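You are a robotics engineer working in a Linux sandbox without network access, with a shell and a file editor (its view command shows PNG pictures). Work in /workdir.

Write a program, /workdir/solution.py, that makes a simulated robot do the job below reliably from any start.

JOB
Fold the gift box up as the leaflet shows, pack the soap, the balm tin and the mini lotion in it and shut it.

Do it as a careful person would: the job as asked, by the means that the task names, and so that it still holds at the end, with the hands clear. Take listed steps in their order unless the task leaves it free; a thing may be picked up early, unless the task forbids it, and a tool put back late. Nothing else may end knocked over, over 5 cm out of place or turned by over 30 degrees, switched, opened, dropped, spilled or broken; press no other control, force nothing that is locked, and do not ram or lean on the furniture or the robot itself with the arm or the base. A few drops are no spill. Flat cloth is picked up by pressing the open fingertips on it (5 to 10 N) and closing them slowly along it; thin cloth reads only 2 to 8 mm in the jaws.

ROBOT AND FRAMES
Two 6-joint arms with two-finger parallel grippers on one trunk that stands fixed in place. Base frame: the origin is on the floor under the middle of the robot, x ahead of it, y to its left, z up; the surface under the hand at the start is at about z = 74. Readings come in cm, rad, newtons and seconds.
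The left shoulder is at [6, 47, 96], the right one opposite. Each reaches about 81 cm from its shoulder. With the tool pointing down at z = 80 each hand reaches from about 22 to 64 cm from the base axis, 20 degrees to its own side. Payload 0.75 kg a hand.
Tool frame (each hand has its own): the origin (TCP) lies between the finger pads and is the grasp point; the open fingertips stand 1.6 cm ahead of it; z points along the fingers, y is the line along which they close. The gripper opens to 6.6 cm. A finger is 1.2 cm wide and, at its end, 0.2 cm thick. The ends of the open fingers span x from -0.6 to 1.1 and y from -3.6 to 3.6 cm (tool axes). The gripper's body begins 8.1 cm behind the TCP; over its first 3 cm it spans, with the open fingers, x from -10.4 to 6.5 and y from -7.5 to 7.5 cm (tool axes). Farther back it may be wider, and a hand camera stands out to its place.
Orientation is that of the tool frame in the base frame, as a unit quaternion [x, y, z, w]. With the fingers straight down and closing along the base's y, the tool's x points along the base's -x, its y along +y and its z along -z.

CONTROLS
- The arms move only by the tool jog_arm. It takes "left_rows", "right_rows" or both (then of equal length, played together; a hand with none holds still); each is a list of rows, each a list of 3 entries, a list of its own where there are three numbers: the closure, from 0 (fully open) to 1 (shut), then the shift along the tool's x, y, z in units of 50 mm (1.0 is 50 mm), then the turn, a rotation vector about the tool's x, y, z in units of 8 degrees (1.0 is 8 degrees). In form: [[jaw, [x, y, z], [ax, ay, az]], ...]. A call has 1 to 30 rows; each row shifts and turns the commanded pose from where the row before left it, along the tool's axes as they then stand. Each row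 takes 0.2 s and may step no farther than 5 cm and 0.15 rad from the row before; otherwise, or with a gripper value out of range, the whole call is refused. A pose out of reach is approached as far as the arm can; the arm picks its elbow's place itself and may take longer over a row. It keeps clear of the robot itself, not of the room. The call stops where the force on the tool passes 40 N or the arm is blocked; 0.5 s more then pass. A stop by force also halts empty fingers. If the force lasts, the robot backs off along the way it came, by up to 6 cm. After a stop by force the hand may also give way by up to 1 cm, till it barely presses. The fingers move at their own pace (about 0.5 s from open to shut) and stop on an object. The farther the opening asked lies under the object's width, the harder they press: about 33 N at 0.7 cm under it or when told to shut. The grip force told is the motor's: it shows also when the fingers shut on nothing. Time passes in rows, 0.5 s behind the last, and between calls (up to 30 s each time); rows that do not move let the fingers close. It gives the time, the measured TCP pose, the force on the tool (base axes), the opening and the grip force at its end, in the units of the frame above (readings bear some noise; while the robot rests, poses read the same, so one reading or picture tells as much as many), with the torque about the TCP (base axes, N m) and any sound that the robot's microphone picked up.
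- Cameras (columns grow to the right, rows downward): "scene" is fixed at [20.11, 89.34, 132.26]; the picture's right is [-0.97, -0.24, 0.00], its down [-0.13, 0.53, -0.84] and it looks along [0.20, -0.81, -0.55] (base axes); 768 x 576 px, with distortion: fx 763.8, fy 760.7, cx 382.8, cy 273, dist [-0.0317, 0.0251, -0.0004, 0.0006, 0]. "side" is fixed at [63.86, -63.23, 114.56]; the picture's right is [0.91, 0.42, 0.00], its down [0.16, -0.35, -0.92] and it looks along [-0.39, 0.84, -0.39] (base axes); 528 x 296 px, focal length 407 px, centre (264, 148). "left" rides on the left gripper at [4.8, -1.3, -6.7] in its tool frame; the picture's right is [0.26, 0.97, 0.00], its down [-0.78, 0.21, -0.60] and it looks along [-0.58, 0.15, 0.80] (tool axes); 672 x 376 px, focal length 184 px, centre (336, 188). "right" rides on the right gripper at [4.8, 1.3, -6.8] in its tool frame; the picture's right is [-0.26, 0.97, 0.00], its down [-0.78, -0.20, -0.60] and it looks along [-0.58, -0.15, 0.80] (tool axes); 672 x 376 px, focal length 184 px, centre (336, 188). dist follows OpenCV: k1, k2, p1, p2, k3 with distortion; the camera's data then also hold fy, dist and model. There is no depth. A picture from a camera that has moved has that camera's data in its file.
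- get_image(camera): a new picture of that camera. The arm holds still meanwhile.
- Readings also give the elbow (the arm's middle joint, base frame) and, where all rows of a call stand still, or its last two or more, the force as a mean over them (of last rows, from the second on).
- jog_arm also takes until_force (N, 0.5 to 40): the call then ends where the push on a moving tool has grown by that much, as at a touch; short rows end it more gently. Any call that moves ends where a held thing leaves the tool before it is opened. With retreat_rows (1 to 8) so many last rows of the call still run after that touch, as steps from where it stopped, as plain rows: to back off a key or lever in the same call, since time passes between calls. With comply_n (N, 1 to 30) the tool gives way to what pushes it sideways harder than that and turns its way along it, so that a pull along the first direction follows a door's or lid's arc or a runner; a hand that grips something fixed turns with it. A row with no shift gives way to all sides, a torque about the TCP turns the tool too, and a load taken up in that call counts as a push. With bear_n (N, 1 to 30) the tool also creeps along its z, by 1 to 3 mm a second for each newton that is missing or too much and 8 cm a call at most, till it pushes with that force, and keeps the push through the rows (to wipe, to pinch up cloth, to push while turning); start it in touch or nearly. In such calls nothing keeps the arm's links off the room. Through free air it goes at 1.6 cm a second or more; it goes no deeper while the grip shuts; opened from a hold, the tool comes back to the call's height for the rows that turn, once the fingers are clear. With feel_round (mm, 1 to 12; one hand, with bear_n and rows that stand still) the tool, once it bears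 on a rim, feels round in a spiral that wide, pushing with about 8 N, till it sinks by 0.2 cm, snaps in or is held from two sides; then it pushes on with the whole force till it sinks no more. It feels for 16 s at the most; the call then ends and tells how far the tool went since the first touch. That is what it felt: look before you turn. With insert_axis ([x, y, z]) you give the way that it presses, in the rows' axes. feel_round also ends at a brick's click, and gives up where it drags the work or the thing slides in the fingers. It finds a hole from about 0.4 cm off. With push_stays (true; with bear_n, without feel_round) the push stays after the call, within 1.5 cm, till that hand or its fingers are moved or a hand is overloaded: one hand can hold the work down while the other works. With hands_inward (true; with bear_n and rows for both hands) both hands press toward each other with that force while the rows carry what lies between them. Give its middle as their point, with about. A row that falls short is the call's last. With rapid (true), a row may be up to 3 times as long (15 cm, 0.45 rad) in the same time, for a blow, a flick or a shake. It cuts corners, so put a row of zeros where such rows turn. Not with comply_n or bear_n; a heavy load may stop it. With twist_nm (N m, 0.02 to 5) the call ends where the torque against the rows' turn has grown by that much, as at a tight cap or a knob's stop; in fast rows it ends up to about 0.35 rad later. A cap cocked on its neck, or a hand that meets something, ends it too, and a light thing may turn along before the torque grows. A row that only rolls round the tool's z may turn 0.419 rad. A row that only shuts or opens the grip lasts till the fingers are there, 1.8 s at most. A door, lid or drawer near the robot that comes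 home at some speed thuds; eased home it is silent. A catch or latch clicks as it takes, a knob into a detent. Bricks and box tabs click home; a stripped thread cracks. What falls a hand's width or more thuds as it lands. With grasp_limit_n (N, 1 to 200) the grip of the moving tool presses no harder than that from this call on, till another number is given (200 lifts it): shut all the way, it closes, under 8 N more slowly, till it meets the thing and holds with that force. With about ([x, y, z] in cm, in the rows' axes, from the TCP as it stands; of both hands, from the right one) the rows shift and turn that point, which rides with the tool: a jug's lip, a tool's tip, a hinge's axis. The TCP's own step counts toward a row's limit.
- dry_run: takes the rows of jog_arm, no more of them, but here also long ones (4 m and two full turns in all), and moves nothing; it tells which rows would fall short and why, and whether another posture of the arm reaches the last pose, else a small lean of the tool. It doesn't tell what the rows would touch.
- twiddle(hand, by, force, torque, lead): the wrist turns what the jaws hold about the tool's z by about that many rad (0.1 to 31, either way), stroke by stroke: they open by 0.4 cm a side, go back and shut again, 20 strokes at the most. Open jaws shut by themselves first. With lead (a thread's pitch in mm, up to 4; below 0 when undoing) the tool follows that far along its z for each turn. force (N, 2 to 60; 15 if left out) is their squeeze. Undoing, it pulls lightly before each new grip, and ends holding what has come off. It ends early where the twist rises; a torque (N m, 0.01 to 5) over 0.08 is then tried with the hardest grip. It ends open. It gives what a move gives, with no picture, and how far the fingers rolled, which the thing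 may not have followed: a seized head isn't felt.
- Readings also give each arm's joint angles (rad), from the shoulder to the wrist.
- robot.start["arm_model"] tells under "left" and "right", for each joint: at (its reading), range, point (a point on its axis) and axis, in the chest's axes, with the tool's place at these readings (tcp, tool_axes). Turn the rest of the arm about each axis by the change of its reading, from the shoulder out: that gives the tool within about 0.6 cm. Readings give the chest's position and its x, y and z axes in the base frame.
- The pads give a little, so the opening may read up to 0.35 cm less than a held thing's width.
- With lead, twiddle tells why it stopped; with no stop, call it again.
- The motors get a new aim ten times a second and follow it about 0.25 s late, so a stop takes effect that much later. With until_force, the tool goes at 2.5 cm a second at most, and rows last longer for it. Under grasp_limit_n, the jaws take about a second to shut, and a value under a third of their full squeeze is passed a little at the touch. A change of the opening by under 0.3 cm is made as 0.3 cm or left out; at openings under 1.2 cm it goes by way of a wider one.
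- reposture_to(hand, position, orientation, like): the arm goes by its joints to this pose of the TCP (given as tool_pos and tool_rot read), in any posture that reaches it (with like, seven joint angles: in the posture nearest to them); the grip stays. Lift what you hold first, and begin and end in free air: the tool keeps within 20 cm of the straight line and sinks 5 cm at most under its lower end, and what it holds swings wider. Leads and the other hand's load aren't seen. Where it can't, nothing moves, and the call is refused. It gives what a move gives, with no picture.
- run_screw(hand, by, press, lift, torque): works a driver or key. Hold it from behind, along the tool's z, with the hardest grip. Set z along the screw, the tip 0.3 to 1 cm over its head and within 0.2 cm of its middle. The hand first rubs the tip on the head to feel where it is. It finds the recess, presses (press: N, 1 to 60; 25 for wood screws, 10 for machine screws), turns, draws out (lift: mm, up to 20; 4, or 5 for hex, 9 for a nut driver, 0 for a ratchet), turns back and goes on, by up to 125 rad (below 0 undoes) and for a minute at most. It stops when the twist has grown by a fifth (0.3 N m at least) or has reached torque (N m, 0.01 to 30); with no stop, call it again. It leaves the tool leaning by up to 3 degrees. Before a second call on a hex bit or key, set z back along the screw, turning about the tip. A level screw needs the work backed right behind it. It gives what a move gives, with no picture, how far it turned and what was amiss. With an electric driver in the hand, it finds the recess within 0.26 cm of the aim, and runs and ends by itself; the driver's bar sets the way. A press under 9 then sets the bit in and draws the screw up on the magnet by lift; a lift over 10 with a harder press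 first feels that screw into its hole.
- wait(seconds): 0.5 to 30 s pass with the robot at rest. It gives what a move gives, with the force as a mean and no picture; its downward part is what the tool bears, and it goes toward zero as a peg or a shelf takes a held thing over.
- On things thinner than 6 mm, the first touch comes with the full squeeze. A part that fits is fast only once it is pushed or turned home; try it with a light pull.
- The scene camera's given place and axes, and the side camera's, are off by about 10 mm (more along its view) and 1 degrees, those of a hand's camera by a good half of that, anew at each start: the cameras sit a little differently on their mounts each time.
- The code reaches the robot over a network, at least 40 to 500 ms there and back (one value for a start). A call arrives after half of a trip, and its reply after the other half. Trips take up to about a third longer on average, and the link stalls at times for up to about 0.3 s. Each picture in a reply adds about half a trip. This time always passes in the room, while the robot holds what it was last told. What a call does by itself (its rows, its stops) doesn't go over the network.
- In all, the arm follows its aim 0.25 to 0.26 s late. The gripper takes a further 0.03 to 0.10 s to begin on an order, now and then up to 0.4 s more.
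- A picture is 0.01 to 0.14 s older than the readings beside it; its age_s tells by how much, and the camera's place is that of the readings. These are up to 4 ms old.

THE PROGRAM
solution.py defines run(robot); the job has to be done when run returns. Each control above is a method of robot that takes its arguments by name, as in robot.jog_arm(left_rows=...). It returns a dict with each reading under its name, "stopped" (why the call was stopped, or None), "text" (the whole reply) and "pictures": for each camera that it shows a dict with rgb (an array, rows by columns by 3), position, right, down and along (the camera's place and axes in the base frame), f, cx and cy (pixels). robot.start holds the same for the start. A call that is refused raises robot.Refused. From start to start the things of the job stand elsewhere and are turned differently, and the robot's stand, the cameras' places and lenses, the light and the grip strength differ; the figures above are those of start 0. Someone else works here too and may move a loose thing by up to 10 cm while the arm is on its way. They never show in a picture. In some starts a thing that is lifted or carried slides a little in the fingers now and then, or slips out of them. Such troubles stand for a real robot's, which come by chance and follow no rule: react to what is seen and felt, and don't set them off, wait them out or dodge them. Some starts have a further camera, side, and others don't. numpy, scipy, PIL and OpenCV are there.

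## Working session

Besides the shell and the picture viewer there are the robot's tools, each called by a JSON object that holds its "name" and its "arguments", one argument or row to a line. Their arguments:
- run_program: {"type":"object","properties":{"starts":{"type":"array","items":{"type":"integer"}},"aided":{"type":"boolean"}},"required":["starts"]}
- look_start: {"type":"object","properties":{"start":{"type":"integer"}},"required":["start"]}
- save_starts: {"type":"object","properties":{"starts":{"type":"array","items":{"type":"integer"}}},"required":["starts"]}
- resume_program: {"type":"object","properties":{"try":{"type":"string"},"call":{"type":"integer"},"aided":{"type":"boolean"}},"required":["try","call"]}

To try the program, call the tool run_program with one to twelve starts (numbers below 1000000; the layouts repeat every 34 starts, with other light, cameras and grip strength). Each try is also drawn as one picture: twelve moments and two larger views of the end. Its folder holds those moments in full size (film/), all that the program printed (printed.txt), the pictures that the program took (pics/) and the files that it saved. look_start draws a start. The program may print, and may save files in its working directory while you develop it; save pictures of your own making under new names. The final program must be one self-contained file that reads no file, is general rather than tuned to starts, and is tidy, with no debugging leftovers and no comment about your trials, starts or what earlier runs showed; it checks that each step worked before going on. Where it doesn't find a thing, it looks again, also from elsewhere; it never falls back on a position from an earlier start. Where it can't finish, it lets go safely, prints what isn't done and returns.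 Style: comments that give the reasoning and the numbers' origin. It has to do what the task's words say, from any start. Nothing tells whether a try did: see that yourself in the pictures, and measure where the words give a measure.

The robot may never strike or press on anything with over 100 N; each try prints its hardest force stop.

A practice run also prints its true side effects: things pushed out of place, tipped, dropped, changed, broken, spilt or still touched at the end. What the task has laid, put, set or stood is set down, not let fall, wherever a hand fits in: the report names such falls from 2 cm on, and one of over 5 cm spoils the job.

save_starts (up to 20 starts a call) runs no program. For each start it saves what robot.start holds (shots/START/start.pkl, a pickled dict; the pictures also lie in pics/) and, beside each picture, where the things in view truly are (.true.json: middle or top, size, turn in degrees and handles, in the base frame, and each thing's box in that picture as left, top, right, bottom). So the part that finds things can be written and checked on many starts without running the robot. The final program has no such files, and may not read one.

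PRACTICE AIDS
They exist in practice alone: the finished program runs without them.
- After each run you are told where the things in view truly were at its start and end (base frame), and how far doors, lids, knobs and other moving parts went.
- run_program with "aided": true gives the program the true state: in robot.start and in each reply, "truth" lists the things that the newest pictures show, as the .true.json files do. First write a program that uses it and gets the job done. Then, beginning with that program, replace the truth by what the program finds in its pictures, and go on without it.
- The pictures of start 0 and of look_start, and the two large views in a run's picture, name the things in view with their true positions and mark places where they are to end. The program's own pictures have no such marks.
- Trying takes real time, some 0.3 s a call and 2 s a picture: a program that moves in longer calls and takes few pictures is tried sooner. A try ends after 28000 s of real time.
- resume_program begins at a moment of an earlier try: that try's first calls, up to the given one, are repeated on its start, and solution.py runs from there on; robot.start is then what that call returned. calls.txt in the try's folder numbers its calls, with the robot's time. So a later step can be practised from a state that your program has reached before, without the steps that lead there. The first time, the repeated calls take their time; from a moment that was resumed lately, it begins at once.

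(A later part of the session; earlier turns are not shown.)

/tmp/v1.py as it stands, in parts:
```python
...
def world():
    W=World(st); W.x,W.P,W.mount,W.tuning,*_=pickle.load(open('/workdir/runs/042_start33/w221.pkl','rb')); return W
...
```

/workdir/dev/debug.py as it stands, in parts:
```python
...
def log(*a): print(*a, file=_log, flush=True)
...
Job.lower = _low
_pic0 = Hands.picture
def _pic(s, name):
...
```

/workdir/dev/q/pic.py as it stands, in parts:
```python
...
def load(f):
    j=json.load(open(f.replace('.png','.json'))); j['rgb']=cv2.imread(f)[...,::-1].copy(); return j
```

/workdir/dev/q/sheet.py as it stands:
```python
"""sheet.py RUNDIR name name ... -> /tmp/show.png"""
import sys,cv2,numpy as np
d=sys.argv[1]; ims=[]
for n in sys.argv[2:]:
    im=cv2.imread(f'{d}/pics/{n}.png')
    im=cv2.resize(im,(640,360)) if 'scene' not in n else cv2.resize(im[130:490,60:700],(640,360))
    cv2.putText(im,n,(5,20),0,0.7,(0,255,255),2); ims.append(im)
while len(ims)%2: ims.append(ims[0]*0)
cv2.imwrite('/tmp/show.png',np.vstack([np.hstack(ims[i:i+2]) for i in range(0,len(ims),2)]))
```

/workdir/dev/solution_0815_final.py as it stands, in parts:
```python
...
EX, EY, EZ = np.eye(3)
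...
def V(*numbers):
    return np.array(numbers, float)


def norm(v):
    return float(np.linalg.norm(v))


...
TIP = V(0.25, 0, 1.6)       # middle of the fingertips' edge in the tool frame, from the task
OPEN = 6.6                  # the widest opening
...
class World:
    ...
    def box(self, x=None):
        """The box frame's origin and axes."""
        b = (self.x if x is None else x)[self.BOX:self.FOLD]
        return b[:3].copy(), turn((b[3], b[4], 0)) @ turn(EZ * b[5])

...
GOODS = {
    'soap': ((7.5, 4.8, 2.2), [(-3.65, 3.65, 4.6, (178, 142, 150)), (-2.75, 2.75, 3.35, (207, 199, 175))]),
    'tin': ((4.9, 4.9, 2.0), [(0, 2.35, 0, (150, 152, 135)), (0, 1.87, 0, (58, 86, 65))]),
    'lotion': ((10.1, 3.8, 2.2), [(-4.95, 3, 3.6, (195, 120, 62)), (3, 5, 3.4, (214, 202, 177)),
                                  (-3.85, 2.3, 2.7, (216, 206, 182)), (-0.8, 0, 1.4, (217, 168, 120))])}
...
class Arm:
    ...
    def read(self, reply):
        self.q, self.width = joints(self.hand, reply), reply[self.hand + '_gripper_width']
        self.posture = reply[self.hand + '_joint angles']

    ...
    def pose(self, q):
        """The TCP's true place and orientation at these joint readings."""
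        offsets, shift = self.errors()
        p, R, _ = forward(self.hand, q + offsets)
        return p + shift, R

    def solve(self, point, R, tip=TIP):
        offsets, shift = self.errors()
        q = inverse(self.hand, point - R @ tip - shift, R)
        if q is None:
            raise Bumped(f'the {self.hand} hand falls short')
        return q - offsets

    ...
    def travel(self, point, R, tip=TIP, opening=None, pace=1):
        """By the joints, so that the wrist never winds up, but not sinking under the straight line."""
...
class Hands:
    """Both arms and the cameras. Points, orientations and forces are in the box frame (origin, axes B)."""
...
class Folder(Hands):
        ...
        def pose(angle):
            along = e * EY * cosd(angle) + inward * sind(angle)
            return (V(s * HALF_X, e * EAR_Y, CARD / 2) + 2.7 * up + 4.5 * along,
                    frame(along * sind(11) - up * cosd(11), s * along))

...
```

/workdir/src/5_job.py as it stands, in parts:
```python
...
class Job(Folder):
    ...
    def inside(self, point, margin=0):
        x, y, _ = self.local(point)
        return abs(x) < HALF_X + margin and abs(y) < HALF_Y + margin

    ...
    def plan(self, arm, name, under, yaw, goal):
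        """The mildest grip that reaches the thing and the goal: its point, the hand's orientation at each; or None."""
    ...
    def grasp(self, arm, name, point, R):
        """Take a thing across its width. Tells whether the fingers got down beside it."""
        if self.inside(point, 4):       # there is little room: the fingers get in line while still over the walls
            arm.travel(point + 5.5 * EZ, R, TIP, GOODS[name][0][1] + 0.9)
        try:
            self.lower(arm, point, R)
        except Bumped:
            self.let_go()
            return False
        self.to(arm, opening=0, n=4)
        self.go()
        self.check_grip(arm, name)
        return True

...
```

```bash
cd /workdir; cat dev/sum; for s in 427 505 471; do echo ==== $s; dev/pl runs/127_start$s | sed -n '/pack soap/,/= .* shut/p' | cut -c1-150 | grep -v -E "CHECK|FIND tin right span 15" | head -42; done
```

```text
#!/usr/bin/env python3
"""sum RUNPREFIX: what was not plain sailing"""
import sys,glob,re,collections
for r in sorted(glob.glob('/workdir/runs/'+sys.argv[1]+'*')):
    L=open(r+'/log.txt').read().split('\n'); out=[]; tries=collections.Counter(); looks=collections.Counter()
    for l in L:
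        if l.startswith('cal'): out.append('cal '+l.split()[1])
        elif l.startswith('-- ') and 'try:' in l: tries[re.sub(r'^the | does not.*| is not.*','',l.split('try: ')[1])]+=1
        elif ' LOOK ' in l or ' CHECK ' in l:
            f=l.split()[2]; last=re.findall(r'[SL]|[sl]!',f)[-2:]; looks['/'.join(sorted(last,key=str.lower))]+=1
            if len(re.findall(r'[SL]|[sl]!',f))>6 or all('!' in x for x in last): out.append(' '.join(l.split()[:3]))
            off=[o for o in re.findall(r' ([a-z]+[+-]\d+)',l.split('|')[0].partition('OFF')[2]) if abs(int(re.search(r'[+-]\d+',o)[0]))>7 and o[:2] not in ('wt','iw') and not (o[0]=='f' and o[1]=='-' and ' l=9' in l)]
            if off: out.append(l.split()[0]+' OFF '+' '.join(off))
        elif 'BUMP' in l: out.append(' '.join(l.split()[:2])+' BUMP '+re.sub(r'stopped in | \(the readings.*|; the comm.*','',l.split('BUMPED ')[1])[:70])
        elif 'thud' in l: out.append(' '.join(l.split()[:2])+' thud')
        elif l.startswith('STOP'): out.append(l[:200])
        elif l.startswith('FINI'): out.append(' '.join(w for w in l.split() if w.startswith(('FINI','t=','bw','l=','wt','f='))))
    print('##',r[-12:],{k:v for k,v in tries.items() if v>(3 if k=='blank' else 2 if k=='box' else 1)},{k:v for k,v in looks.items() if k!='L/S'}); print('   '+'; '.join(o for o in out if o!='cal SLLLLLLLLRRRRRRRRS'))
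==== 427
-- #238 t=596 pack soap
-- #238 t=596 try: the box does not stay in place
#239 slide<act2 r -3.8,-6.8,2.4 e 0.5,-0.0,0.6 F -2,-5,4 w0.85 g28 | 0.5,-0.4,0.0  
#240 act2<stand_box r -7.7,-6.2,9.2 e -0.3,0.4,0.2 F 3,5,-2 w2.65 | -0.3,-0.8,-1.0  
#243 LOOK LSLSLS at 38.8,16.5,13.1 fw=90 wt=88 iw=92 bw=40 f=57 fs=89 ffe=90 fbe=87 gw=87 ns=89 nfe=90 nbe=87 nw=88 OFF wt+4 | -0.0,0.2,0.9
#246 FIND soap right span 26 z 74.8 63.6,-18.3,74.8 yaw 122 | 64.0,-18.1,75.9 yaw -59.0 T0
#255 FIND soap right span 1.2 z 74.8 63.7,-18.3,74.8 yaw 120 | 64.0,-18.1,75.9 yaw -59.0 T0
#257 LOWER right 0.44 F 2,1,-0
#258 grasp<carry r 16.3,-39.6,1.7 e -0.1,-0.1,-0.2 F -1,0,1 w0.00 | -0.0,0.2,0.9  
#267 LOOK LSLSLS at 38.8,16.5,13.1 fw=90 wt=88 iw=92 bw=40 f=57 fs=89 ffe=90 fbe=87 gw=88 ns=89 nfe=90 nbe=87 nw=88 OFF wt+4 | -0.0,0.2,0.9
#275 BODY soap n3 sc -0.03 52.2,-19.9,74.7 T53 | 67.6,-16.6,75.9 T0
#275 FIND soap right span 10 z 74.8 67.2,-17.1,74.8 yaw 106 | 67.6,-16.6,75.9 yaw -73.0 T0
#275 FIND soap right span 10 z 74.8 67.0,-17.1,74.8 yaw 107 | 67.6,-16.6,75.9 yaw -73.0 T0
#275 FIND soap scene span 10 z 74.8 67.1,-16.4,74.8 yaw 106 | 67.6,-16.6,75.9 yaw -73.0 T0
#284 turn_lengthwise<advance r 20.4,-35.0,8.4 e -0.1,0.1,-0.6 F 0,-0,-2 w0.00 | -0.0,0.2,0.9  
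#285 FIND soap right span 1.2 z 74.8 none | 69.8,-15.9,75.6 yaw -95.0 T8
#285 BODY soap n1 sc -2.00 65.6,-17.8,75.9 T0 | 69.8,-15.9,75.6 T8
#285 FIND soap right span 12 z 74.0 69.8,-16.3,74.0 yaw 90 | 69.8,-15.9,75.6 yaw -95.0 T8
#294 turn_lengthwise<advance r 23.0,-34.5,8.7 e -0.3,0.4,-0.3 F -1,1,-1 w0.00 | -0.0,0.2,0.9  
#295 FIND soap right span 1.2 z 74.0 70.5,-16.8,74.0 yaw 67 | 70.6,-16.3,75.6 yaw -117.0 T6
#304 FIND soap right span 1.2 z 74.0 none | 71.8,-17.9,75.6 yaw -137.0 T6
#304 BODY soap n1 sc -2.00 66.4,-21.1,75.1 T0 | 71.8,-17.9,75.6 T6
#304 FIND soap right span 12 z 74.0 71.3,-18.5,74.0 yaw 43 | 71.8,-17.9,75.6 yaw -137.0 T6
#307 FIND soap right span 1.2 z 74.0 none | 72.3,-18.5,75.5 yaw -142.0 T6
#307 BODY soap n1 sc -2.00 70.8,-15.5,75.1 T0 | 72.3,-18.5,75.5 T6
#313 BODY soap n2 sc -1.72 59.3,-21.5,75.5 T50 | 72.3,-18.5,75.5 T6
#313 FIND soap right span 10 z 74.8 71.1,-19.3,74.8 yaw 38 | 72.3,-18.5,75.5 yaw -142.0 T6
#313 FIND soap scene span 10 z 74.8 71.6,-17.8,74.8 yaw 46 | 72.3,-18.5,75.5 yaw -142.0 T6
#321 FIND soap scene span 40 z 74.8 71.6,-17.8,74.8 yaw 46 | 72.3,-18.5,75.5 yaw -142.0 T6
#330 FIND soap right span 1.2 z 74.8 none | 72.3,-18.5,75.5 yaw -142.0 T6
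#330 BODY soap n1 sc -2.00 68.3,-12.9,75.9 T0 | 72.3,-18.5,75.5 T6
#330 FIND soap right span 12 z 74.0 71.8,-19.0,74.0 yaw 36 | 72.3,-18.5,75.5 yaw -142.0 T6
#333 grasp<carry r 23.0,-42.4,0.9 e 0.1,0.2,0.1 F -1,1,1 w5.00 | -0.0,0.2,0.9  
#336 set_down<carry r -7.2,-15.3,0.9 e 0.2,0.1,0.2 F 1,1,2 w4.97 | -0.0,0.2,0.9  
#337 set_down<carry r -7.9,-15.6,9.6 e -0.5,-0.1,-0.4 F -1,-1,-1 w5.85 | -0.0,0.2,0.9  
#338 FIND soap right span 1.2 z 74.0 35.6,0.9,74.0 yaw 74 | 35.7,0.9,75.1 yaw -105.0 T0
#342 FIND soap left span 1.2 z 74.0 35.7,1.0,74.0 yaw 74 | 35.7,0.9,75.1 yaw -105.0 T0
#347 grasp<carry l -6.1,-14.0,0.6 e 0.4,0.2,-0.1 F 2,-2,6 w4.72 | -0.1,0.3,0.9  
#351 set_down<carry l -3.1,-1.1,0.9 e 0.1,0.1,-0.1 F -1,1,3 w4.72 | -0.1,0.3,0.9  
#352 set_down<carry l -3.4,-1.0,9.8 e -0.2,0.2,-0.2 F -0,0,-2 w5.62 | -0.1,0.2,0.9  
#355 FIND soap left span 1.2 z 74.3 36.5,14.6,74.3 yaw 13 | 36.3,14.6,75.4 yaw 14.0 T0
-- #355 t=805 pack tin
==== 505
-- #263 t=627 pack soap
-- #263 t=627 try: the box does not stay in place
#264 slide<act2 r -3.8,-7.1,2.7 e 0.5,-0.1,0.7 F -4,-7,4 w0.82 g33 | 0.5,-0.5,-1.0  
#265 act2<stand_box r -7.2,-6.7,8.9 e -0.0,0.1,-0.1 F 0,-0,-3 w2.64 | 0.5,-0.4,-1.0  
#268 LOOK LSLSLS at 39.5,17.1,14.4 fw=90 wt=88 iw=92 bw=41 f=59 fs=89 ffe=90 fbe=87 gw=87 ns=89 nfe=90 nbe=87 nw=87  | -0.0,0.0,-0.4
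#271 FIND soap right span 26 z 74.8 45.1,-11.3,74.8 yaw 117 | 45.2,-11.6,75.9 yaw 117.0 T0
#280 FIND soap right span 1.2 z 74.8 45.3,-11.3,74.8 yaw 117 | 45.2,-11.6,75.9 yaw 117.0 T0
#283 grasp<carry r -1.3,-28.9,1.4 e 0.1,-0.0,-0.1 F 1,2,8 w4.72 | -0.0,0.0,-0.4  
#284 over<lower r -3.1,-23.7,5.1 e 4.8,-9.1,2.4 F -0,-1,0 w0.00 | -0.0,0.0,-0.4 stopped in row 5 (right hand): the held thing left the tool; the comma
#284 LOWER right 3.94 F 0,-1,0
#293 LOOK LSLSLS at 39.5,17.1,14.3 fw=90 wt=88 iw=92 bw=42 f=59 fs=89 ffe=90 fbe=87 gw=86 ns=89 nfe=90 nbe=87 nw=87  | -0.0,0.0,-0.3
#303 FIND tin left span 15 z 74.8 53.0,-7.5,74.8 yaw -8 | 53.1,-7.5,75.8 yaw 101.0 T0
#303 BODY soap n4 sc 0.95 44.9,-11.3,76.3 T4 | 45.1,-11.6,75.9 T0
#312 FIND soap right span 1.2 z 75.2 45.2,-11.4,75.2 yaw 117 | 45.1,-11.6,75.9 yaw 117.0 T0
#315 grasp<carry r -1.6,-29.2,1.9 e -0.1,-0.1,-0.0 F -4,-2,3 w4.72 | -0.0,0.0,-0.3  
#318 set_down<carry r -7.3,-14.6,0.9 e 0.0,0.1,0.2 F -0,0,6 w4.72 | -0.0,0.0,-0.3  
#319 set_down<carry r -7.5,-14.6,9.8 e -0.1,0.1,-0.2 F -0,0,-2 w5.61 | -0.0,0.0,-0.3  
#320 FIND soap right span 1.2 z 74.0 35.8,1.1,74.0 yaw 133 | 35.7,1.0,75.1 yaw 132.0 T0
#325 FIND soap left span 1.2 z 74.0 35.7,1.0,74.0 yaw 133 | 35.7,1.0,75.1 yaw 132.0 T0
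#330 grasp<carry l -7.6,-14.4,0.6 e 0.1,0.1,-0.2 F 1,-1,4 w4.72 | -0.1,0.1,-0.4  
#333 set_down<carry l -3.3,-1.2,0.9 e -0.0,0.1,-0.1 F 0,1,2 w4.72 | -0.1,0.1,-0.4  
#334 set_down<carry l -3.3,-1.2,9.9 e 0.0,0.1,-0.1 F -0,0,-1 w5.61 | -0.1,0.1,-0.4  
#337 FIND soap left span 1.2 z 74.3 36.6,15.1,74.3 yaw 13 | 36.6,15.0,75.4 yaw -166.0 T0
-- #337 t=748 pack tin
#340 FIND tin right span 26 z 74.8 53.1,-7.3,74.8 yaw -8 | 53.1,-7.5,75.8 yaw 101.0 T0
#349 FIND tin right span 1.2 z 74.8 53.2,-7.1,74.8 yaw -8 | 53.1,-7.5,75.8 yaw 101.0 T0
#352 grasp<carry r 7.1,-26.9,1.5 e -0.1,-0.1,0.0 F -6,-4,3 w4.72 | -0.1,0.0,-0.4  
#355 set_down<carry r -7.6,-14.1,0.4 e -0.3,0.0,-0.3 F 0,1,2 w4.72 | -0.1,0.0,-0.4  
#356 set_down<carry r -7.5,-14.1,9.7 e -0.2,0.1,-0.3 F -0,0,-1 w5.61 | -0.1,0.0,-0.4  
#357 FIND tin right span 1.2 z 74.0 35.6,1.5,74.0 yaw -8 | 35.6,1.4,75.0 yaw 119.0 T0
#361 FIND tin left span 1.2 z 74.0 35.7,1.3,74.0 yaw -8 | 35.6,1.4,75.0 yaw 119.0 T0
#366 grasp<carry l -7.5,-14.0,0.4 e 0.0,0.2,-0.3 F -2,5,1 w4.72 | -0.1,0.1,-0.3  
#369 set_down<carry l 4.4,-1.2,0.7 e -0.1,0.1,-0.2 F 0,-0,1 w4.72 | -0.1,0.1,-0.3  
#370 set_down<carry l 4.4,-1.3,9.8 e -0.0,0.0,-0.2 F -0,-0,-2 w5.61 | 0.0,-0.0,-0.3  
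#373 FIND tin left span 1.2 z 74.3 44.3,16.9,74.3 yaw -8 | 44.2,16.8,75.3 yaw -167.0 T0
-- #373 t=794 pack lotion
#376 FIND lotion right span 26 z 74.8 61.1,-5.2,74.8 yaw 284 | 61.6,-5.4,75.9 yaw -164.0 T0
#385 FIND lotion right span 1.2 z 74.8 61.6,-4.9,74.8 yaw 286 | 61.6,-5.4,75.9 yaw -164.0 T0
#388 grasp<carry r 16.1,-28.2,1.6 e 0.1,0.0,0.1 F -8,-1,2 w3.53 | -0.1,-0.0,-0.1  
#391 set_down<carry r -6.8,-16.0,0.6 e 0.0,0.1,-0.1 F 1,1,6 w3.53 | -0.1,-0.0,-0.1  
#392 set_down<carry r -7.4,-16.2,9.3 e -0.5,-0.1,-0.7 F -0,-0,-3 w4.42 | -0.1,-0.0,-0.1  
#393 FIND lotion right span 1.2 z 74.0 36.6,1.7,74.0 yaw 272 | 36.6,1.5,75.1 yaw -178.0 T0
==== 471
-- #260 t=590 pack soap
-- #260 t=590 try: the box does not stay in place
#261 slide<act2 r -3.9,-6.7,2.4 e 0.5,-0.1,0.5 F -3,-5,5 w0.86 g21 | 0.1,-0.2,-1.0  
#262 act2<stand_box r -7.7,-6.4,8.9 e -0.3,0.2,-0.1 F 1,2,-2 w2.56 | 0.0,-0.2,0.0  
#265 LOOK LSLSLS at 39.0,17.3,14.7 fw=91 wt=88 iw=92 bw=41 f=58 fs=89 ffe=90 fbe=86 gw=85 ns=89 nfe=90 nbe=86 nw=86  | 0.0,-0.1,0.3
#268 FIND soap right span 26 z 74.8 45.2,-11.3,74.8 yaw 117 | 45.2,-11.5,75.9 yaw 117.0 T0
#277 FIND soap right span 1.2 z 74.8 45.5,-11.2,74.8 yaw 117 | 45.2,-11.5,75.9 yaw 117.0 T0
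#280 grasp<carry r -1.0,-29.3,1.6 e -0.0,-0.0,0.1 F -3,-1,4 w4.71 | 0.0,-0.1,0.3  
#283 set_down<carry r -7.9,-14.4,0.7 e -0.0,-0.1,-0.0 F -6,-6,6 w4.71 | 0.0,-0.1,0.3  
#284 set_down<carry r -8.1,-14.3,9.4 e -0.2,0.0,-0.6 F -1,-1,-1 w5.60 | 0.0,-0.1,0.3  
#285 FIND soap right span 1.2 z 74.0 34.8,1.3,74.0 yaw 133 | 34.7,1.2,75.1 yaw 134.0 T0
#290 FIND soap left span 1.2 z 74.0 34.8,1.1,74.0 yaw 133 | 34.7,1.2,75.1 yaw 134.0 T0
#295 grasp<carry l -8.5,-14.3,0.4 e -0.1,0.2,-0.3 F -2,6,2 w4.71 | -0.2,0.1,0.3  
#298 set_down<carry l -3.3,-1.0,0.8 e -0.0,0.2,-0.2 F 1,-1,1 w4.71 | -0.2,0.1,0.3  
#299 set_down<carry l -3.5,-0.9,9.9 e -0.1,0.3,-0.1 F -0,0,-2 w5.60 | -0.2,0.1,0.3  
#302 FIND soap left span 1.2 z 74.3 36.5,15.5,74.3 yaw 16 | 36.4,15.5,75.4 yaw -164.0 T0
-- #302 t=648 pack tin
#305 FIND tin right span 26 z 74.8 53.2,-7.2,74.8 yaw -8 | 53.1,-7.4,75.8 yaw 101.0 T0
#314 FIND tin right span 1.2 z 74.8 53.3,-7.0,74.8 yaw -8 | 53.1,-7.4,75.8 yaw 101.0 T0
#317 grasp<carry r 7.3,-27.1,1.1 e -0.2,-0.0,-0.5 F 3,1,2 w4.71 | -0.1,-0.0,0.1  
#320 set_down<carry r -8.4,-14.0,0.5 e -0.4,0.2,-0.2 F 0,1,1 w4.71 | -0.1,-0.0,0.1  
#321 set_down<carry r -8.5,-13.9,9.9 e -0.4,0.2,-0.1 F -1,-0,-3 w5.60 | -0.1,-0.0,0.1  
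#322 FIND tin right span 1.2 z 74.0 34.6,1.4,74.0 yaw -8 | 34.5,1.4,75.0 yaw 120.0 T0
#326 FIND tin left span 1.2 z 74.0 33.2,1.8,74.0 yaw -8 | 32.4,2.0,75.0 yaw 119.0 T0
#331 grasp<carry l -9.9,-13.1,0.3 e -0.1,0.3,-0.4 F -1,5,2 w0.00 | -0.2,0.1,0.2  
#341 LOOK LSLSLS at 39.0,17.3,14.8 fw=91 wt=88 iw=92 bw=41 f=58 fs=89 ffe=90 fbe=86 gw=85 ns=89 nfe=90 nbe=87 nw=87  | -0.0,-0.1,0.2
#353 FIND soap left span 15 z 74.8 36.3,15.2,74.8 yaw 16 | 36.4,15.5,75.4 yaw -164.0 T0
#353 BODY tin n5 sc 0.64 28.8,3.2,75.9 T19 | 28.6,3.3,75.0 T0
#357 FIND tin left span 1.2 z 74.9 28.6,3.4,74.9 yaw -8 | 28.6,3.3,75.0 yaw 119.0 T0
#362 grasp<carry l -13.6,-10.7,1.6 e 0.1,-0.1,-0.0 F 0,-1,4 w4.58 | -0.1,0.1,0.3  
#365 set_down<carry l 4.2,-1.2,1.8 e -0.1,0.0,0.8 F -7,7,21 w4.56 | -0.1,0.1,0.3  
#366 set_down<carry l 4.4,-1.3,9.6 e 0.1,-0.1,-0.4 F -1,0,-2 w5.45 | -0.1,0.1,0.3  
#369 FIND tin left span 1.2 z 74.3 43.8,17.2,74.3 yaw -8 | 43.7,17.2,75.3 yaw -166.0 T0
-- #369 t=750 pack lotion
#372 FIND lotion right span 26 z 74.8 61.3,-5.1,74.8 yaw 284 | 61.6,-5.3,75.9 yaw -164.0 T0
#381 FIND lotion right span 1.2 z 74.8 none | 61.6,-5.3,75.9 yaw -164.0 T0
#381 BODY lotion n1 sc -0.51 56.3,-6.7,75.9 T0 | 61.6,-5.3,75.9 T0
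#381 FIND lotion right span 12 z 74.8 61.6,-4.9,74.8 yaw 286 | 61.6,-5.3,75.9 yaw -164.0 T0
#383 LOWER right 0.57 F -2,-1,1
#384 grasp<carry r 16.2,-28.7,1.8 e 0.2,0.0,0.3 F 4,1,4 w3.50 | -0.2,0.0,0.2  
#387 set_down<carry r -7.5,-15.7,0.8 e -0.0,-0.1,0.1 F -4,-4,7 w3.50 | -0.2,0.0,0.2  
#388 set_down<carry r -7.9,-15.5,9.6 e -0.4,0.1,-0.4 F 1,-1,-2 w4.41 | -0.2,0.0,0.2  
```

```bash
cd /workdir; ls runs/127_start427/pics/*.png | xargs -n1 basename | tr '\n' ' ' | cut -c900-1700; echo; sed -n '246,336p' runs/127_start427/calls.txt | awk '{printf "%s %s %s; ", $1,$2,substr($4,1,3)}'; echo; sed -n '/#246 FIND/,/#338/p' runs/127_start427/log.txt | cut -c1-110 | grep -v -E "FIND|BODY|sweep|views"; ls runs/127_start427/w*.pkl | tr '\n' ' '; grep ^cal runs/127_start427/log.txt
```

```text
ht.png 280_scene.png 282_right.png 284_right.png 287_right.png 298_scene.png 299_left.png 303_right.png 305_right.png 307_scene.png 309_scene.png 311_right.png 313_right.png 317_right.png 319_scene.png 321_right.png 323_right.png 327_right.png 329_scene.png 331_right.png 333_right.png 336_right.png 339_right.png 343_right.png 345_scene.png 348_right.png 350_right.png 352_right.png 353_scene.png 355_scene.png 357_right.png 359_right.png 362_right.png 370_right.png 374_left.png 375_scene.png 376_left.png 385_scene.png 386_left.png 387_left.png 390_right.png 392_scene.png 394_right.png 396_right.png 399_right.png 407_right.png 411_left.png 412_scene.png 413_left.png 421_scene.png 422_left.png 423_left.png 426_right.png 428_scene.png 430_right.png 432_right.png 435_right.png 443_right.png 448_l

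246 609.2 get; 247 611.7 jog; 248 611.8 get; 249 613.8 jog; 250 614.0 get; 251 615.3 jog; 252 615.6 get; 253 619.0 jog; 254 619.8 jog; 255 620.0 get; 256 625.9 jog; 257 626.8 jog; 258 628.5 jog; 259 629.8 jog; 260 631.2 jog; 261 632.1 rep; 262 633.6 jog; 263 636.0 jog; 264 636.9 rep; 265 640.2 jog; 266 640.4 get; 267 640.6 get; 268 645.8 jog; 269 649.3 jog; 270 651.4 jog; 271 651.6 get; 272 653.7 jog; 273 653.9 get; 274 656.0 jog; 275 656.2 get; 276 667.7 jog; 277 667.8 get; 278 670.2 jog; 279 670.4 get; 280 671.8 jog; 281 672.0 get; 282 675.6 jog; 283 676.8 jog; 284 680.4 jog; 285 680.6 get; 286 683.7 jog; 287 683.9 get; 288 687.3 jog; 289 687.4 get; 290 688.8 jog; 291 689.0 get; 292 692.9 jog; 293 693.8 jog; 294 697.3 jog; 295 697.4 get; 296 698.8 jog; 297 699.0 get; 298 702.6 jog; 299 702.8 get; 300 704.1 jog; 301 704.3 get; 302 708.9 jog; 303 709.8 jog; 304 709.9 get; 305 714.5 jog; 306 715.5 jog; 307 715.6 get; 308 721.8 jog; 309 722.7 jog; 310 724.8 jog; 311 725.0 get; 312 727.4 jog; 313 727.5 get; 314 736.4 jog; 315 737.9 jog; 316 738.0 get; 317 741.2 jog; 318 741.4 get; 319 745.4 jog; 320 745.5 get; 321 747.9 get; 322 751.1 jog; 323 751.3 get; 324 753.5 jog; 325 753.6 get; 326 755.0 jog; 327 755.1 get; 328 760.0 jog; 329 761.0 jog; 330 761.2 get; 331 765.3 jog; 332 766.5 jog; 333 768.0 jog; 334 773.7 jog; 335 774.6 jog; 336 775.4 jog; 
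#257 LOWER right 0.44 F 2,1,-0
#258 grasp<carry r 16.3,-39.6,1.7 e -0.1,-0.1,-0.2 F -1,0,1 w0.00 | -0.0,0.2,0.9 bw=40 fbe=87 ffe=90 fs=89 gw=
#259 let_go<pack_good l -1.3,24.8,23.8 e 0.1,-0.0,0.1 F -2,1,-1 | -0.0,0.2,0.9 bw=40 fbe=87 ffe=90 fs=89 gw=88
#260 let_go<pack_good l -1.3,24.8,23.8 e 0.1,-0.0,-0.0 F -1,1,0 | -0.0,0.2,0.9 bw=40 fbe=87 ffe=90 fs=89 gw=88
#262 let_go<pack_good r 16.2,-39.7,1.9 e -0.0,-0.0,0.3 F -6,-1,-0 w1.49 g0 | -0.0,0.2,0.9 bw=40 fbe=87 ffe=90 
#263 let_go<pack_good r 14.6,-40.5,11.9 e -0.1,0.0,-0.1 F 2,-0,-2 w2.59 | -0.0,0.2,0.9 bw=40 fbe=87 ffe=90 fs=
#267 LOOK LSLSLS at 38.8,16.5,13.1 fw=90 wt=88 iw=92 bw=40 f=57 fs=89 ffe=90 fbe=87 gw=88 ns=89 nfe=90 nbe=87 
#284 turn_lengthwise<advance r 20.4,-35.0,8.4 e -0.1,0.1,-0.6 F 0,-0,-2 w0.00 | -0.0,0.2,0.9 bw=40 fbe=87 ffe=
#294 turn_lengthwise<advance r 23.0,-34.5,8.7 e -0.3,0.4,-0.3 F -1,1,-1 w0.00 | -0.0,0.2,0.9 bw=40 fbe=87 ffe=
#333 grasp<carry r 23.0,-42.4,0.9 e 0.1,0.2,0.1 F -1,1,1 w5.00 | -0.0,0.2,0.9 bw=40 fbe=87 ffe=90? fs=89 gw=88
#336 set_down<carry r -7.2,-15.3,0.9 e 0.2,0.1,0.2 F 1,1,2 w4.97 | -0.0,0.2,0.9 bw=40? fbe=87? ffe=90 fs=89 gw
#337 set_down<carry r -7.9,-15.6,9.6 e -0.5,-0.1,-0.4 F -1,-1,-1 w5.85 | -0.0,0.2,0.9 bw=40? fbe=87? ffe=90 fs
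runs/127_start427/w0.pkl runs/127_start427/w103.pkl runs/127_start427/w116.pkl runs/127_start427/w125.pkl runs/127_start427/w134.pkl runs/127_start427/w143.pkl runs/127_start427/w161.pkl runs/127_start427/w180.pkl runs/127_start427/w197.pkl runs/127_start427/w212.pkl runs/127_start427/w224.pkl runs/127_start427/w238.pkl runs/127_start427/w355.pkl runs/127_start427/w391.pkl runs/127_start427/w40.pkl runs/127_start427/w430.pkl runs/127_start427/w434.pkl runs/127_start427/w455.pkl runs/127_start427/w49.pkl runs/127_start427/w58.pkl runs/127_start427/w82.pkl cal SLLLLLLLLRRRRRRRRS [-1.4  0.  -0.2  2.5 -2.2  5.1] [ 0.1  0.5 -0.4 -2.7  1.4 -2.7] [-0.44  0.35  0.  ] 42.8,10.7,22.1
```

```bash
cd /workdir; python3 dev/q/sheet.py runs/127_start427 287_right 305_right 317_right 327_right 336_right 339_right
```

```text
(no output)
```

View /tmp/show.png

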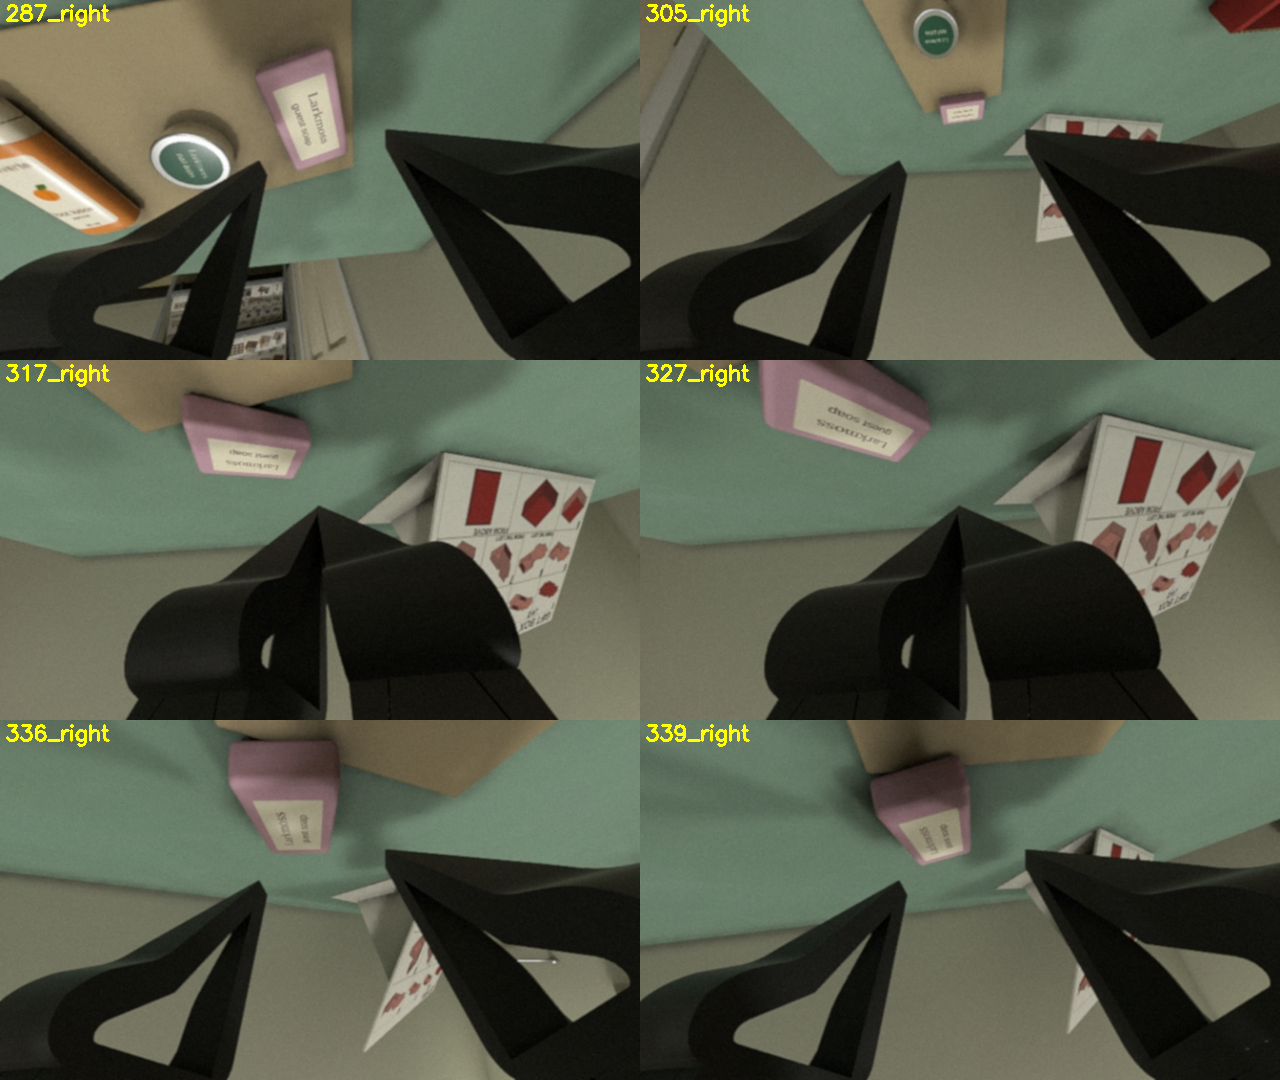

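```bash
cd /workdir; cat > /tmp/t.py <<'E'
import sys,glob,math,pickle,numpy as np
src=''.join(open(f).read() for f in sorted(glob.glob('/workdir/src/*.py'))); M={}; exec(src,M); globals().update({k:v for k,v in M.items() if k!='__name__'})
class R: start=pickle.load(open('/workdir/shots/19/start.pkl','rb'))
j=Job(R); j.world.x=pickle.load(open('/workdir/runs/127_start427/w238.pkl','rb'))['x']; j.origin,j.B=j.world.box()
np.set_printoptions(precision=2,suppress=True)
for u,y in ((V(63.6,-18.3,74.8),122),(V(63.7,-18.3,74.8),120),(V(63.75,-18.3,74.8),120),(V(63.65,-18.3,74.8),120.4)):
    p,pick,put=j.plan(j.right,'soap',u,y,V(35.5,1.5,74)); print(p,pick[:,0],pick[:,2],np.degrees(j.right.solve(p,pick)))
E
python3 /tmp/t.py
```

```text
[ 63.6 -18.3  74.8] [-0.5   0.86 -0.14] [ 0.25 -0.01 -0.97] [28.36 67.68 33.38 -5.26 65.17 92.44]
[ 63.7 -18.3  74.8] [ 0.33 -0.93 -0.14] [ 0.15  0.2  -0.97] [ 24.09  67.62  33.51   9.94  64.75 -84.09]
[ 63.75 -18.3   74.8 ] [ 0.33 -0.93 -0.14] [ 0.15  0.2  -0.97] [ 24.07  67.84  33.05   9.94  64.98 -84.08]
[ 63.65 -18.3   74.8 ] [-0.48  0.87 -0.14] [ 0.25 -0.02 -0.97] [28.46 68.27 32.18 -5.6  66.   94.15]
```

```bash
cd /workdir; python3 - <<'E'
p='src/5_job.py'; s=open(p).read()
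def rep(a,b):
    global s
    assert s.count(a)==1,(s.count(a),a); s=s.replace(a,b)
rep('''        if self.inside(point, 4):       # there is little room: the fingers get in line while still over the walls
            arm.travel(point + 5.5 * EZ, R, TIP, GOODS[name][0][1] + 0.9)
''','''        # The hand turns and gets in line while still over everything. Near the walls it opens no more than it must.
        arm.travel(point + 5.5 * EZ, R, TIP, GOODS[name][0][1] + 0.9 if self.inside(point, 4) else OPEN)
''')
open(p,'w').write(s)
E
cat > dev/x_flip.py <<'E'
_mg=Job.move_good
def _move(s,arm,name,cam,under,yaw,goal,point,pick,put):
    log('TURN',name,arm.hand,f"{np.degrees(Rotation.from_matrix(arm.pose(arm.meant)[1].T@pick).magnitude()):.0f}",'shift',f"{norm(point-under):.1f}")
    return _mg(s,arm,name,cam,under,yaw,goal,point,pick,put)
Job.move_good=_move
E
cat dev/x_flip.py >> /dev/null; python3 - <<'E'
p='/workdir/dev/debug.py'; s=open(p).read()
s=s.replace("_pic0 = Hands.picture",open('/workdir/dev/x_flip.py').read()+"_pic0 = Hands.picture",1); open(p,'w').write(s)
E
dev/mk runs/127_start427/w238.pkl stop=shut
```

```text
(no output)
```

{"name": "resume_program", "arguments": {
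  "try": "runs/127_start427",
  "call": 238,
  "aided": true
}}

```text
start 427: the program ran to its end; ended at 771 s after 116 calls; force stops 0; side effects: none; picture: runs/128_start427/film.png
truly, at the start (base frame, cm): gift box middle [42.4, 11.0, 74.1], turned 23.0 degrees; soap middle [63.6, -17.8, 75.9], turned -59.0 degrees; gift box inside top [42.3, 11.2, 74.3], turned 23.0 degrees; balm tin middle [56.1, -22.4, 75.8], turned -75.0 degrees; mini lotion middle [47.7, -25.2, 75.9], turned 20.0 degrees; gift box left side middle [32.2, 6.8, 74.1], turned to 0.0 degrees (shut 90.0, open 0.0); gift box left back ear middle [28.6, 15.4, 74.1], turned to 0.0 degrees (shut 90.0, open 0.0); gift box left front ear middle [35.9, -2.0, 74.1], turned to -0.0 degrees (shut 90.0, open 0.0); gift box back wall middle [38.8, 19.7, 74.1], turned to -0.0 degrees (shut 90.0, open 0.0); gift box front wall middle [46.0, 2.4, 74.1], turned to -0.0 degrees (shut 90.0, open 0.0); gift box wall top middle [47.1, -0.1, 74.1], turned to -0.0 degrees (shut 90.0, open 0.0); gift box inner wall middle [48.1, -2.6, 74.1], turned to -0.0 degrees (shut 90.0, open 0.0); gift box left lid wing middle [26.1, 24.2, 74.1], turned to 0.0 degrees (shut 90.0, open 0.0); gift box right side middle [52.6, 15.3, 74.1], turned to -0.0 degrees (shut 90.0, open 0.0); gift box lid middle [35.4, 27.8, 74.1], turned to -0.0 degrees (shut 90.0, open 0.0); gift box right back ear middle [49.0, 23.9, 74.1], turned to 0.0 degrees (shut 90.0, open 0.0)
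truly, at the end (base frame, cm): gift box middle [38.2, 16.8, 74.1], turned 13.0 degrees; soap middle [35.8, 14.7, 75.4], turned 12.0 degrees; gift box inside top [38.1, 17.0, 74.3], turned 13.0 degrees; balm tin middle [43.0, 16.6, 75.3], turned 32.0 degrees; mini lotion middle [37.9, 20.9, 75.4], turned 105.0 degrees; gift box wall top middle [39.7, 10.4, 79.0], turned to 83.6 degrees (shut 90.0, open 0.0); gift box left back ear middle [30.8, 22.1, 76.6], turned to 86.4 degrees (shut 90.0, open 0.0); gift box right back ear middle [42.5, 24.7, 76.6], turned to 87.0 degrees (shut 90.0, open 0.0); gift box back wall middle [36.2, 25.4, 75.7], turned to 40.1 degrees (shut 90.0, open 0.0); gift box inner wall middle [39.6, 10.8, 76.7], turned to 95.5 degrees (shut 90.0, open 0.0); gift box lid middle [34.7, 31.9, 81.4], turned to -0.1 degrees (shut 90.0, open 0.0); gift box left side middle [29.7, 14.9, 76.6], turned to 88.9 degrees (shut 90.0, open 0.0); gift box front wall middle [39.7, 10.1, 76.6], turned to 89.4 degrees (shut 90.0, open 0.0); gift box right side middle [46.7, 18.8, 76.6], turned to 89.0 degrees (shut 90.0, open 0.0); gift box left lid wing middle [26.8, 29.2, 82.9], turned to 86.4 degrees (shut 90.0, open 0.0); gift box right lid wing middle [43.0, 32.9, 82.9], turned to 87.9 degrees (shut 90.0, open 0.0)
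truly, parts that move: gift box left side turns from 90 (shut) to 0 (open) degrees: 0 at the start, 0 to 142 on the way, 88.9 at the end; gift box left back ear turns from 90 (shut) to 0 (open) degrees: 0 at the start, -16.6 to 149.7 on the way, 86.4 at the end; gift box left front ear turns from 90 (shut) to 0 (open) degrees: -0 at the start, -16.6 to 150.9 on the way, 89.6 at the end; gift box back wall turns from 90 (shut) to 0 (open) degrees: -0 at the start, -1.3 to 44.7 on the way, 40.1 at the end; gift box front wall turns from 90 (shut) to 0 (open) degrees: -0 at the start, -1.3 to 90.3 on the way, 89.4 at the end; gift box wall top turns from 90 (shut) to 0 (open) degrees: -0 at the start, -0.3 to 97.3 on the way, 83.6 at the end; gift box inner wall turns from 90 (shut) to 0 (open) degrees: -0 at the start, -0 to 110.8 on the way, 95.5 at the end; gift box left lid wing turns from 90 (shut) to 0 (open) degrees: 0 at the start, 0 to 144.7 on the way, 86.4 at the end
finished
```

```bash
cd /workdir; dev/pl runs/128_start427 | cut -c1-130 | grep -v -E "CHECK|FIND tin right span 15"| head -24
```

```text
== #238 t=596 pack
-- #238 t=596 pack soap
-- #238 t=596 try: the box does not stay in place
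#239 slide<act2 r -3.7,-6.9,2.5 e 0.5,-0.1,0.6 F -4,-6,4 w0.85 g28 | 0.5,-0.4,0.0  
#240 act2<stand_box r -7.8,-6.5,8.8 e -0.3,0.2,-0.2 F 1,3,-2 w2.63 | -0.4,-0.9,-2.0  
#243 LOOK LSLSLS at 38.7,16.4,12.6 fw=90 wt=88 iw=92 bw=39 f=57 fs=89 ffe=90 fbe=87 gw=87 ns=89 nfe=90 nbe=87 nw=88 OFF wt+4 | -0.
#246 FIND soap right span 26 z 74.8 63.5,-18.3,74.8 yaw 120 | 64.0,-18.1,75.9 yaw -59.0 T0
#255 FIND soap right span 1.2 z 74.8 63.8,-18.5,74.8 yaw 120 | 64.0,-18.1,75.9 yaw -59.0 T0
TURN soap right 13 shift 0.0
#258 grasp<carry r 16.8,-39.6,1.6 e -0.1,-0.1,-0.2 F -4,-1,4 w5.17 | -0.1,0.1,0.4  
#261 set_down<carry r -5.9,-14.0,1.2 e -0.0,-0.0,0.2 F 0,-1,11 w4.97 | -0.1,0.1,0.4  
#262 set_down<carry r -5.9,-14.3,9.7 e -0.0,-0.4,-0.3 F -1,0,-3 w5.87 | -0.1,0.1,0.4  
#263 FIND soap right span 1.2 z 74.0 35.8,1.4,74.0 yaw 146 | 35.8,1.5,75.1 yaw -34.0 T0
#267 FIND soap left span 1.2 z 74.0 35.7,1.5,74.0 yaw 146 | 35.8,1.5,75.1 yaw -34.0 T0
TURN soap left 0 shift 0.0
#272 grasp<carry l -6.2,-13.7,0.6 e 0.0,0.0,-0.2 F -2,2,4 w4.72 | -0.1,0.2,0.3  
#275 set_down<carry l -3.1,-1.1,0.9 e 0.2,0.2,-0.1 F 1,1,3 w4.72 | -0.1,0.2,0.3  
#276 set_down<carry l -3.1,-1.3,10.0 e 0.1,0.0,-0.0 F 0,0,-2 w5.62 | -0.1,0.2,0.3  
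#279 FIND soap left span 1.2 z 74.3 36.3,14.7,74.3 yaw 13 | 36.2,14.7,75.4 yaw 14.0 T0
-- #279 t=657 pack tin
#282 FIND tin right span 26 z 74.8 56.3,-22.9,74.8 yaw -8 | 56.5,-22.7,75.8 yaw -75.0 T0
#291 FIND tin right span 1.2 z 74.8 56.1,-23.0,74.8 yaw -8 | 56.5,-22.7,75.8 yaw -75.0 T0
TURN tin right 0 shift 0.0
#294 grasp<carry r 8.1,-42.2,1.4 e -0.1,0.1,-0.1 F -3,-1,4 w4.72 | -0.1,0.2,0.3  
```

```bash
cd /workdir && cp -r src dev/src_0910 && cat dev/mk && dev/mk final && wc -l solution.py && grep -n -i -E "truth|pickle|debug|open\(|trial|start [0-9]" solution.py; awk 'length>120' solution.py | wc -l
```

```text
#!/usr/bin/env python3
"""mk [final] [runs/X/wN.pkl] [stop=step] [extra.py]: build solution.py"""
import sys,glob,base64,os
os.chdir('/workdir'); s=''.join(open(f).read() for f in sorted(glob.glob('src/*.py')))
if 'final' not in sys.argv:
    s+=open('dev/debug.py').read()
    for a in sys.argv[1:]:
        if a.endswith('.pkl'): s=s.replace('RESUME = None','RESUME = %r'%base64.b64encode(open(a,'rb').read()).decode())
        if a.startswith('stop='): s=s.replace('STOP = None','STOP = %r'%a[5:])
        if a.endswith('.py'): s+=open(a).read()
open('solution.py','w').write(s); os.chdir('/tmp'); exec(compile(s,'solution.py','exec'),{})
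2134 solution.py
0
```

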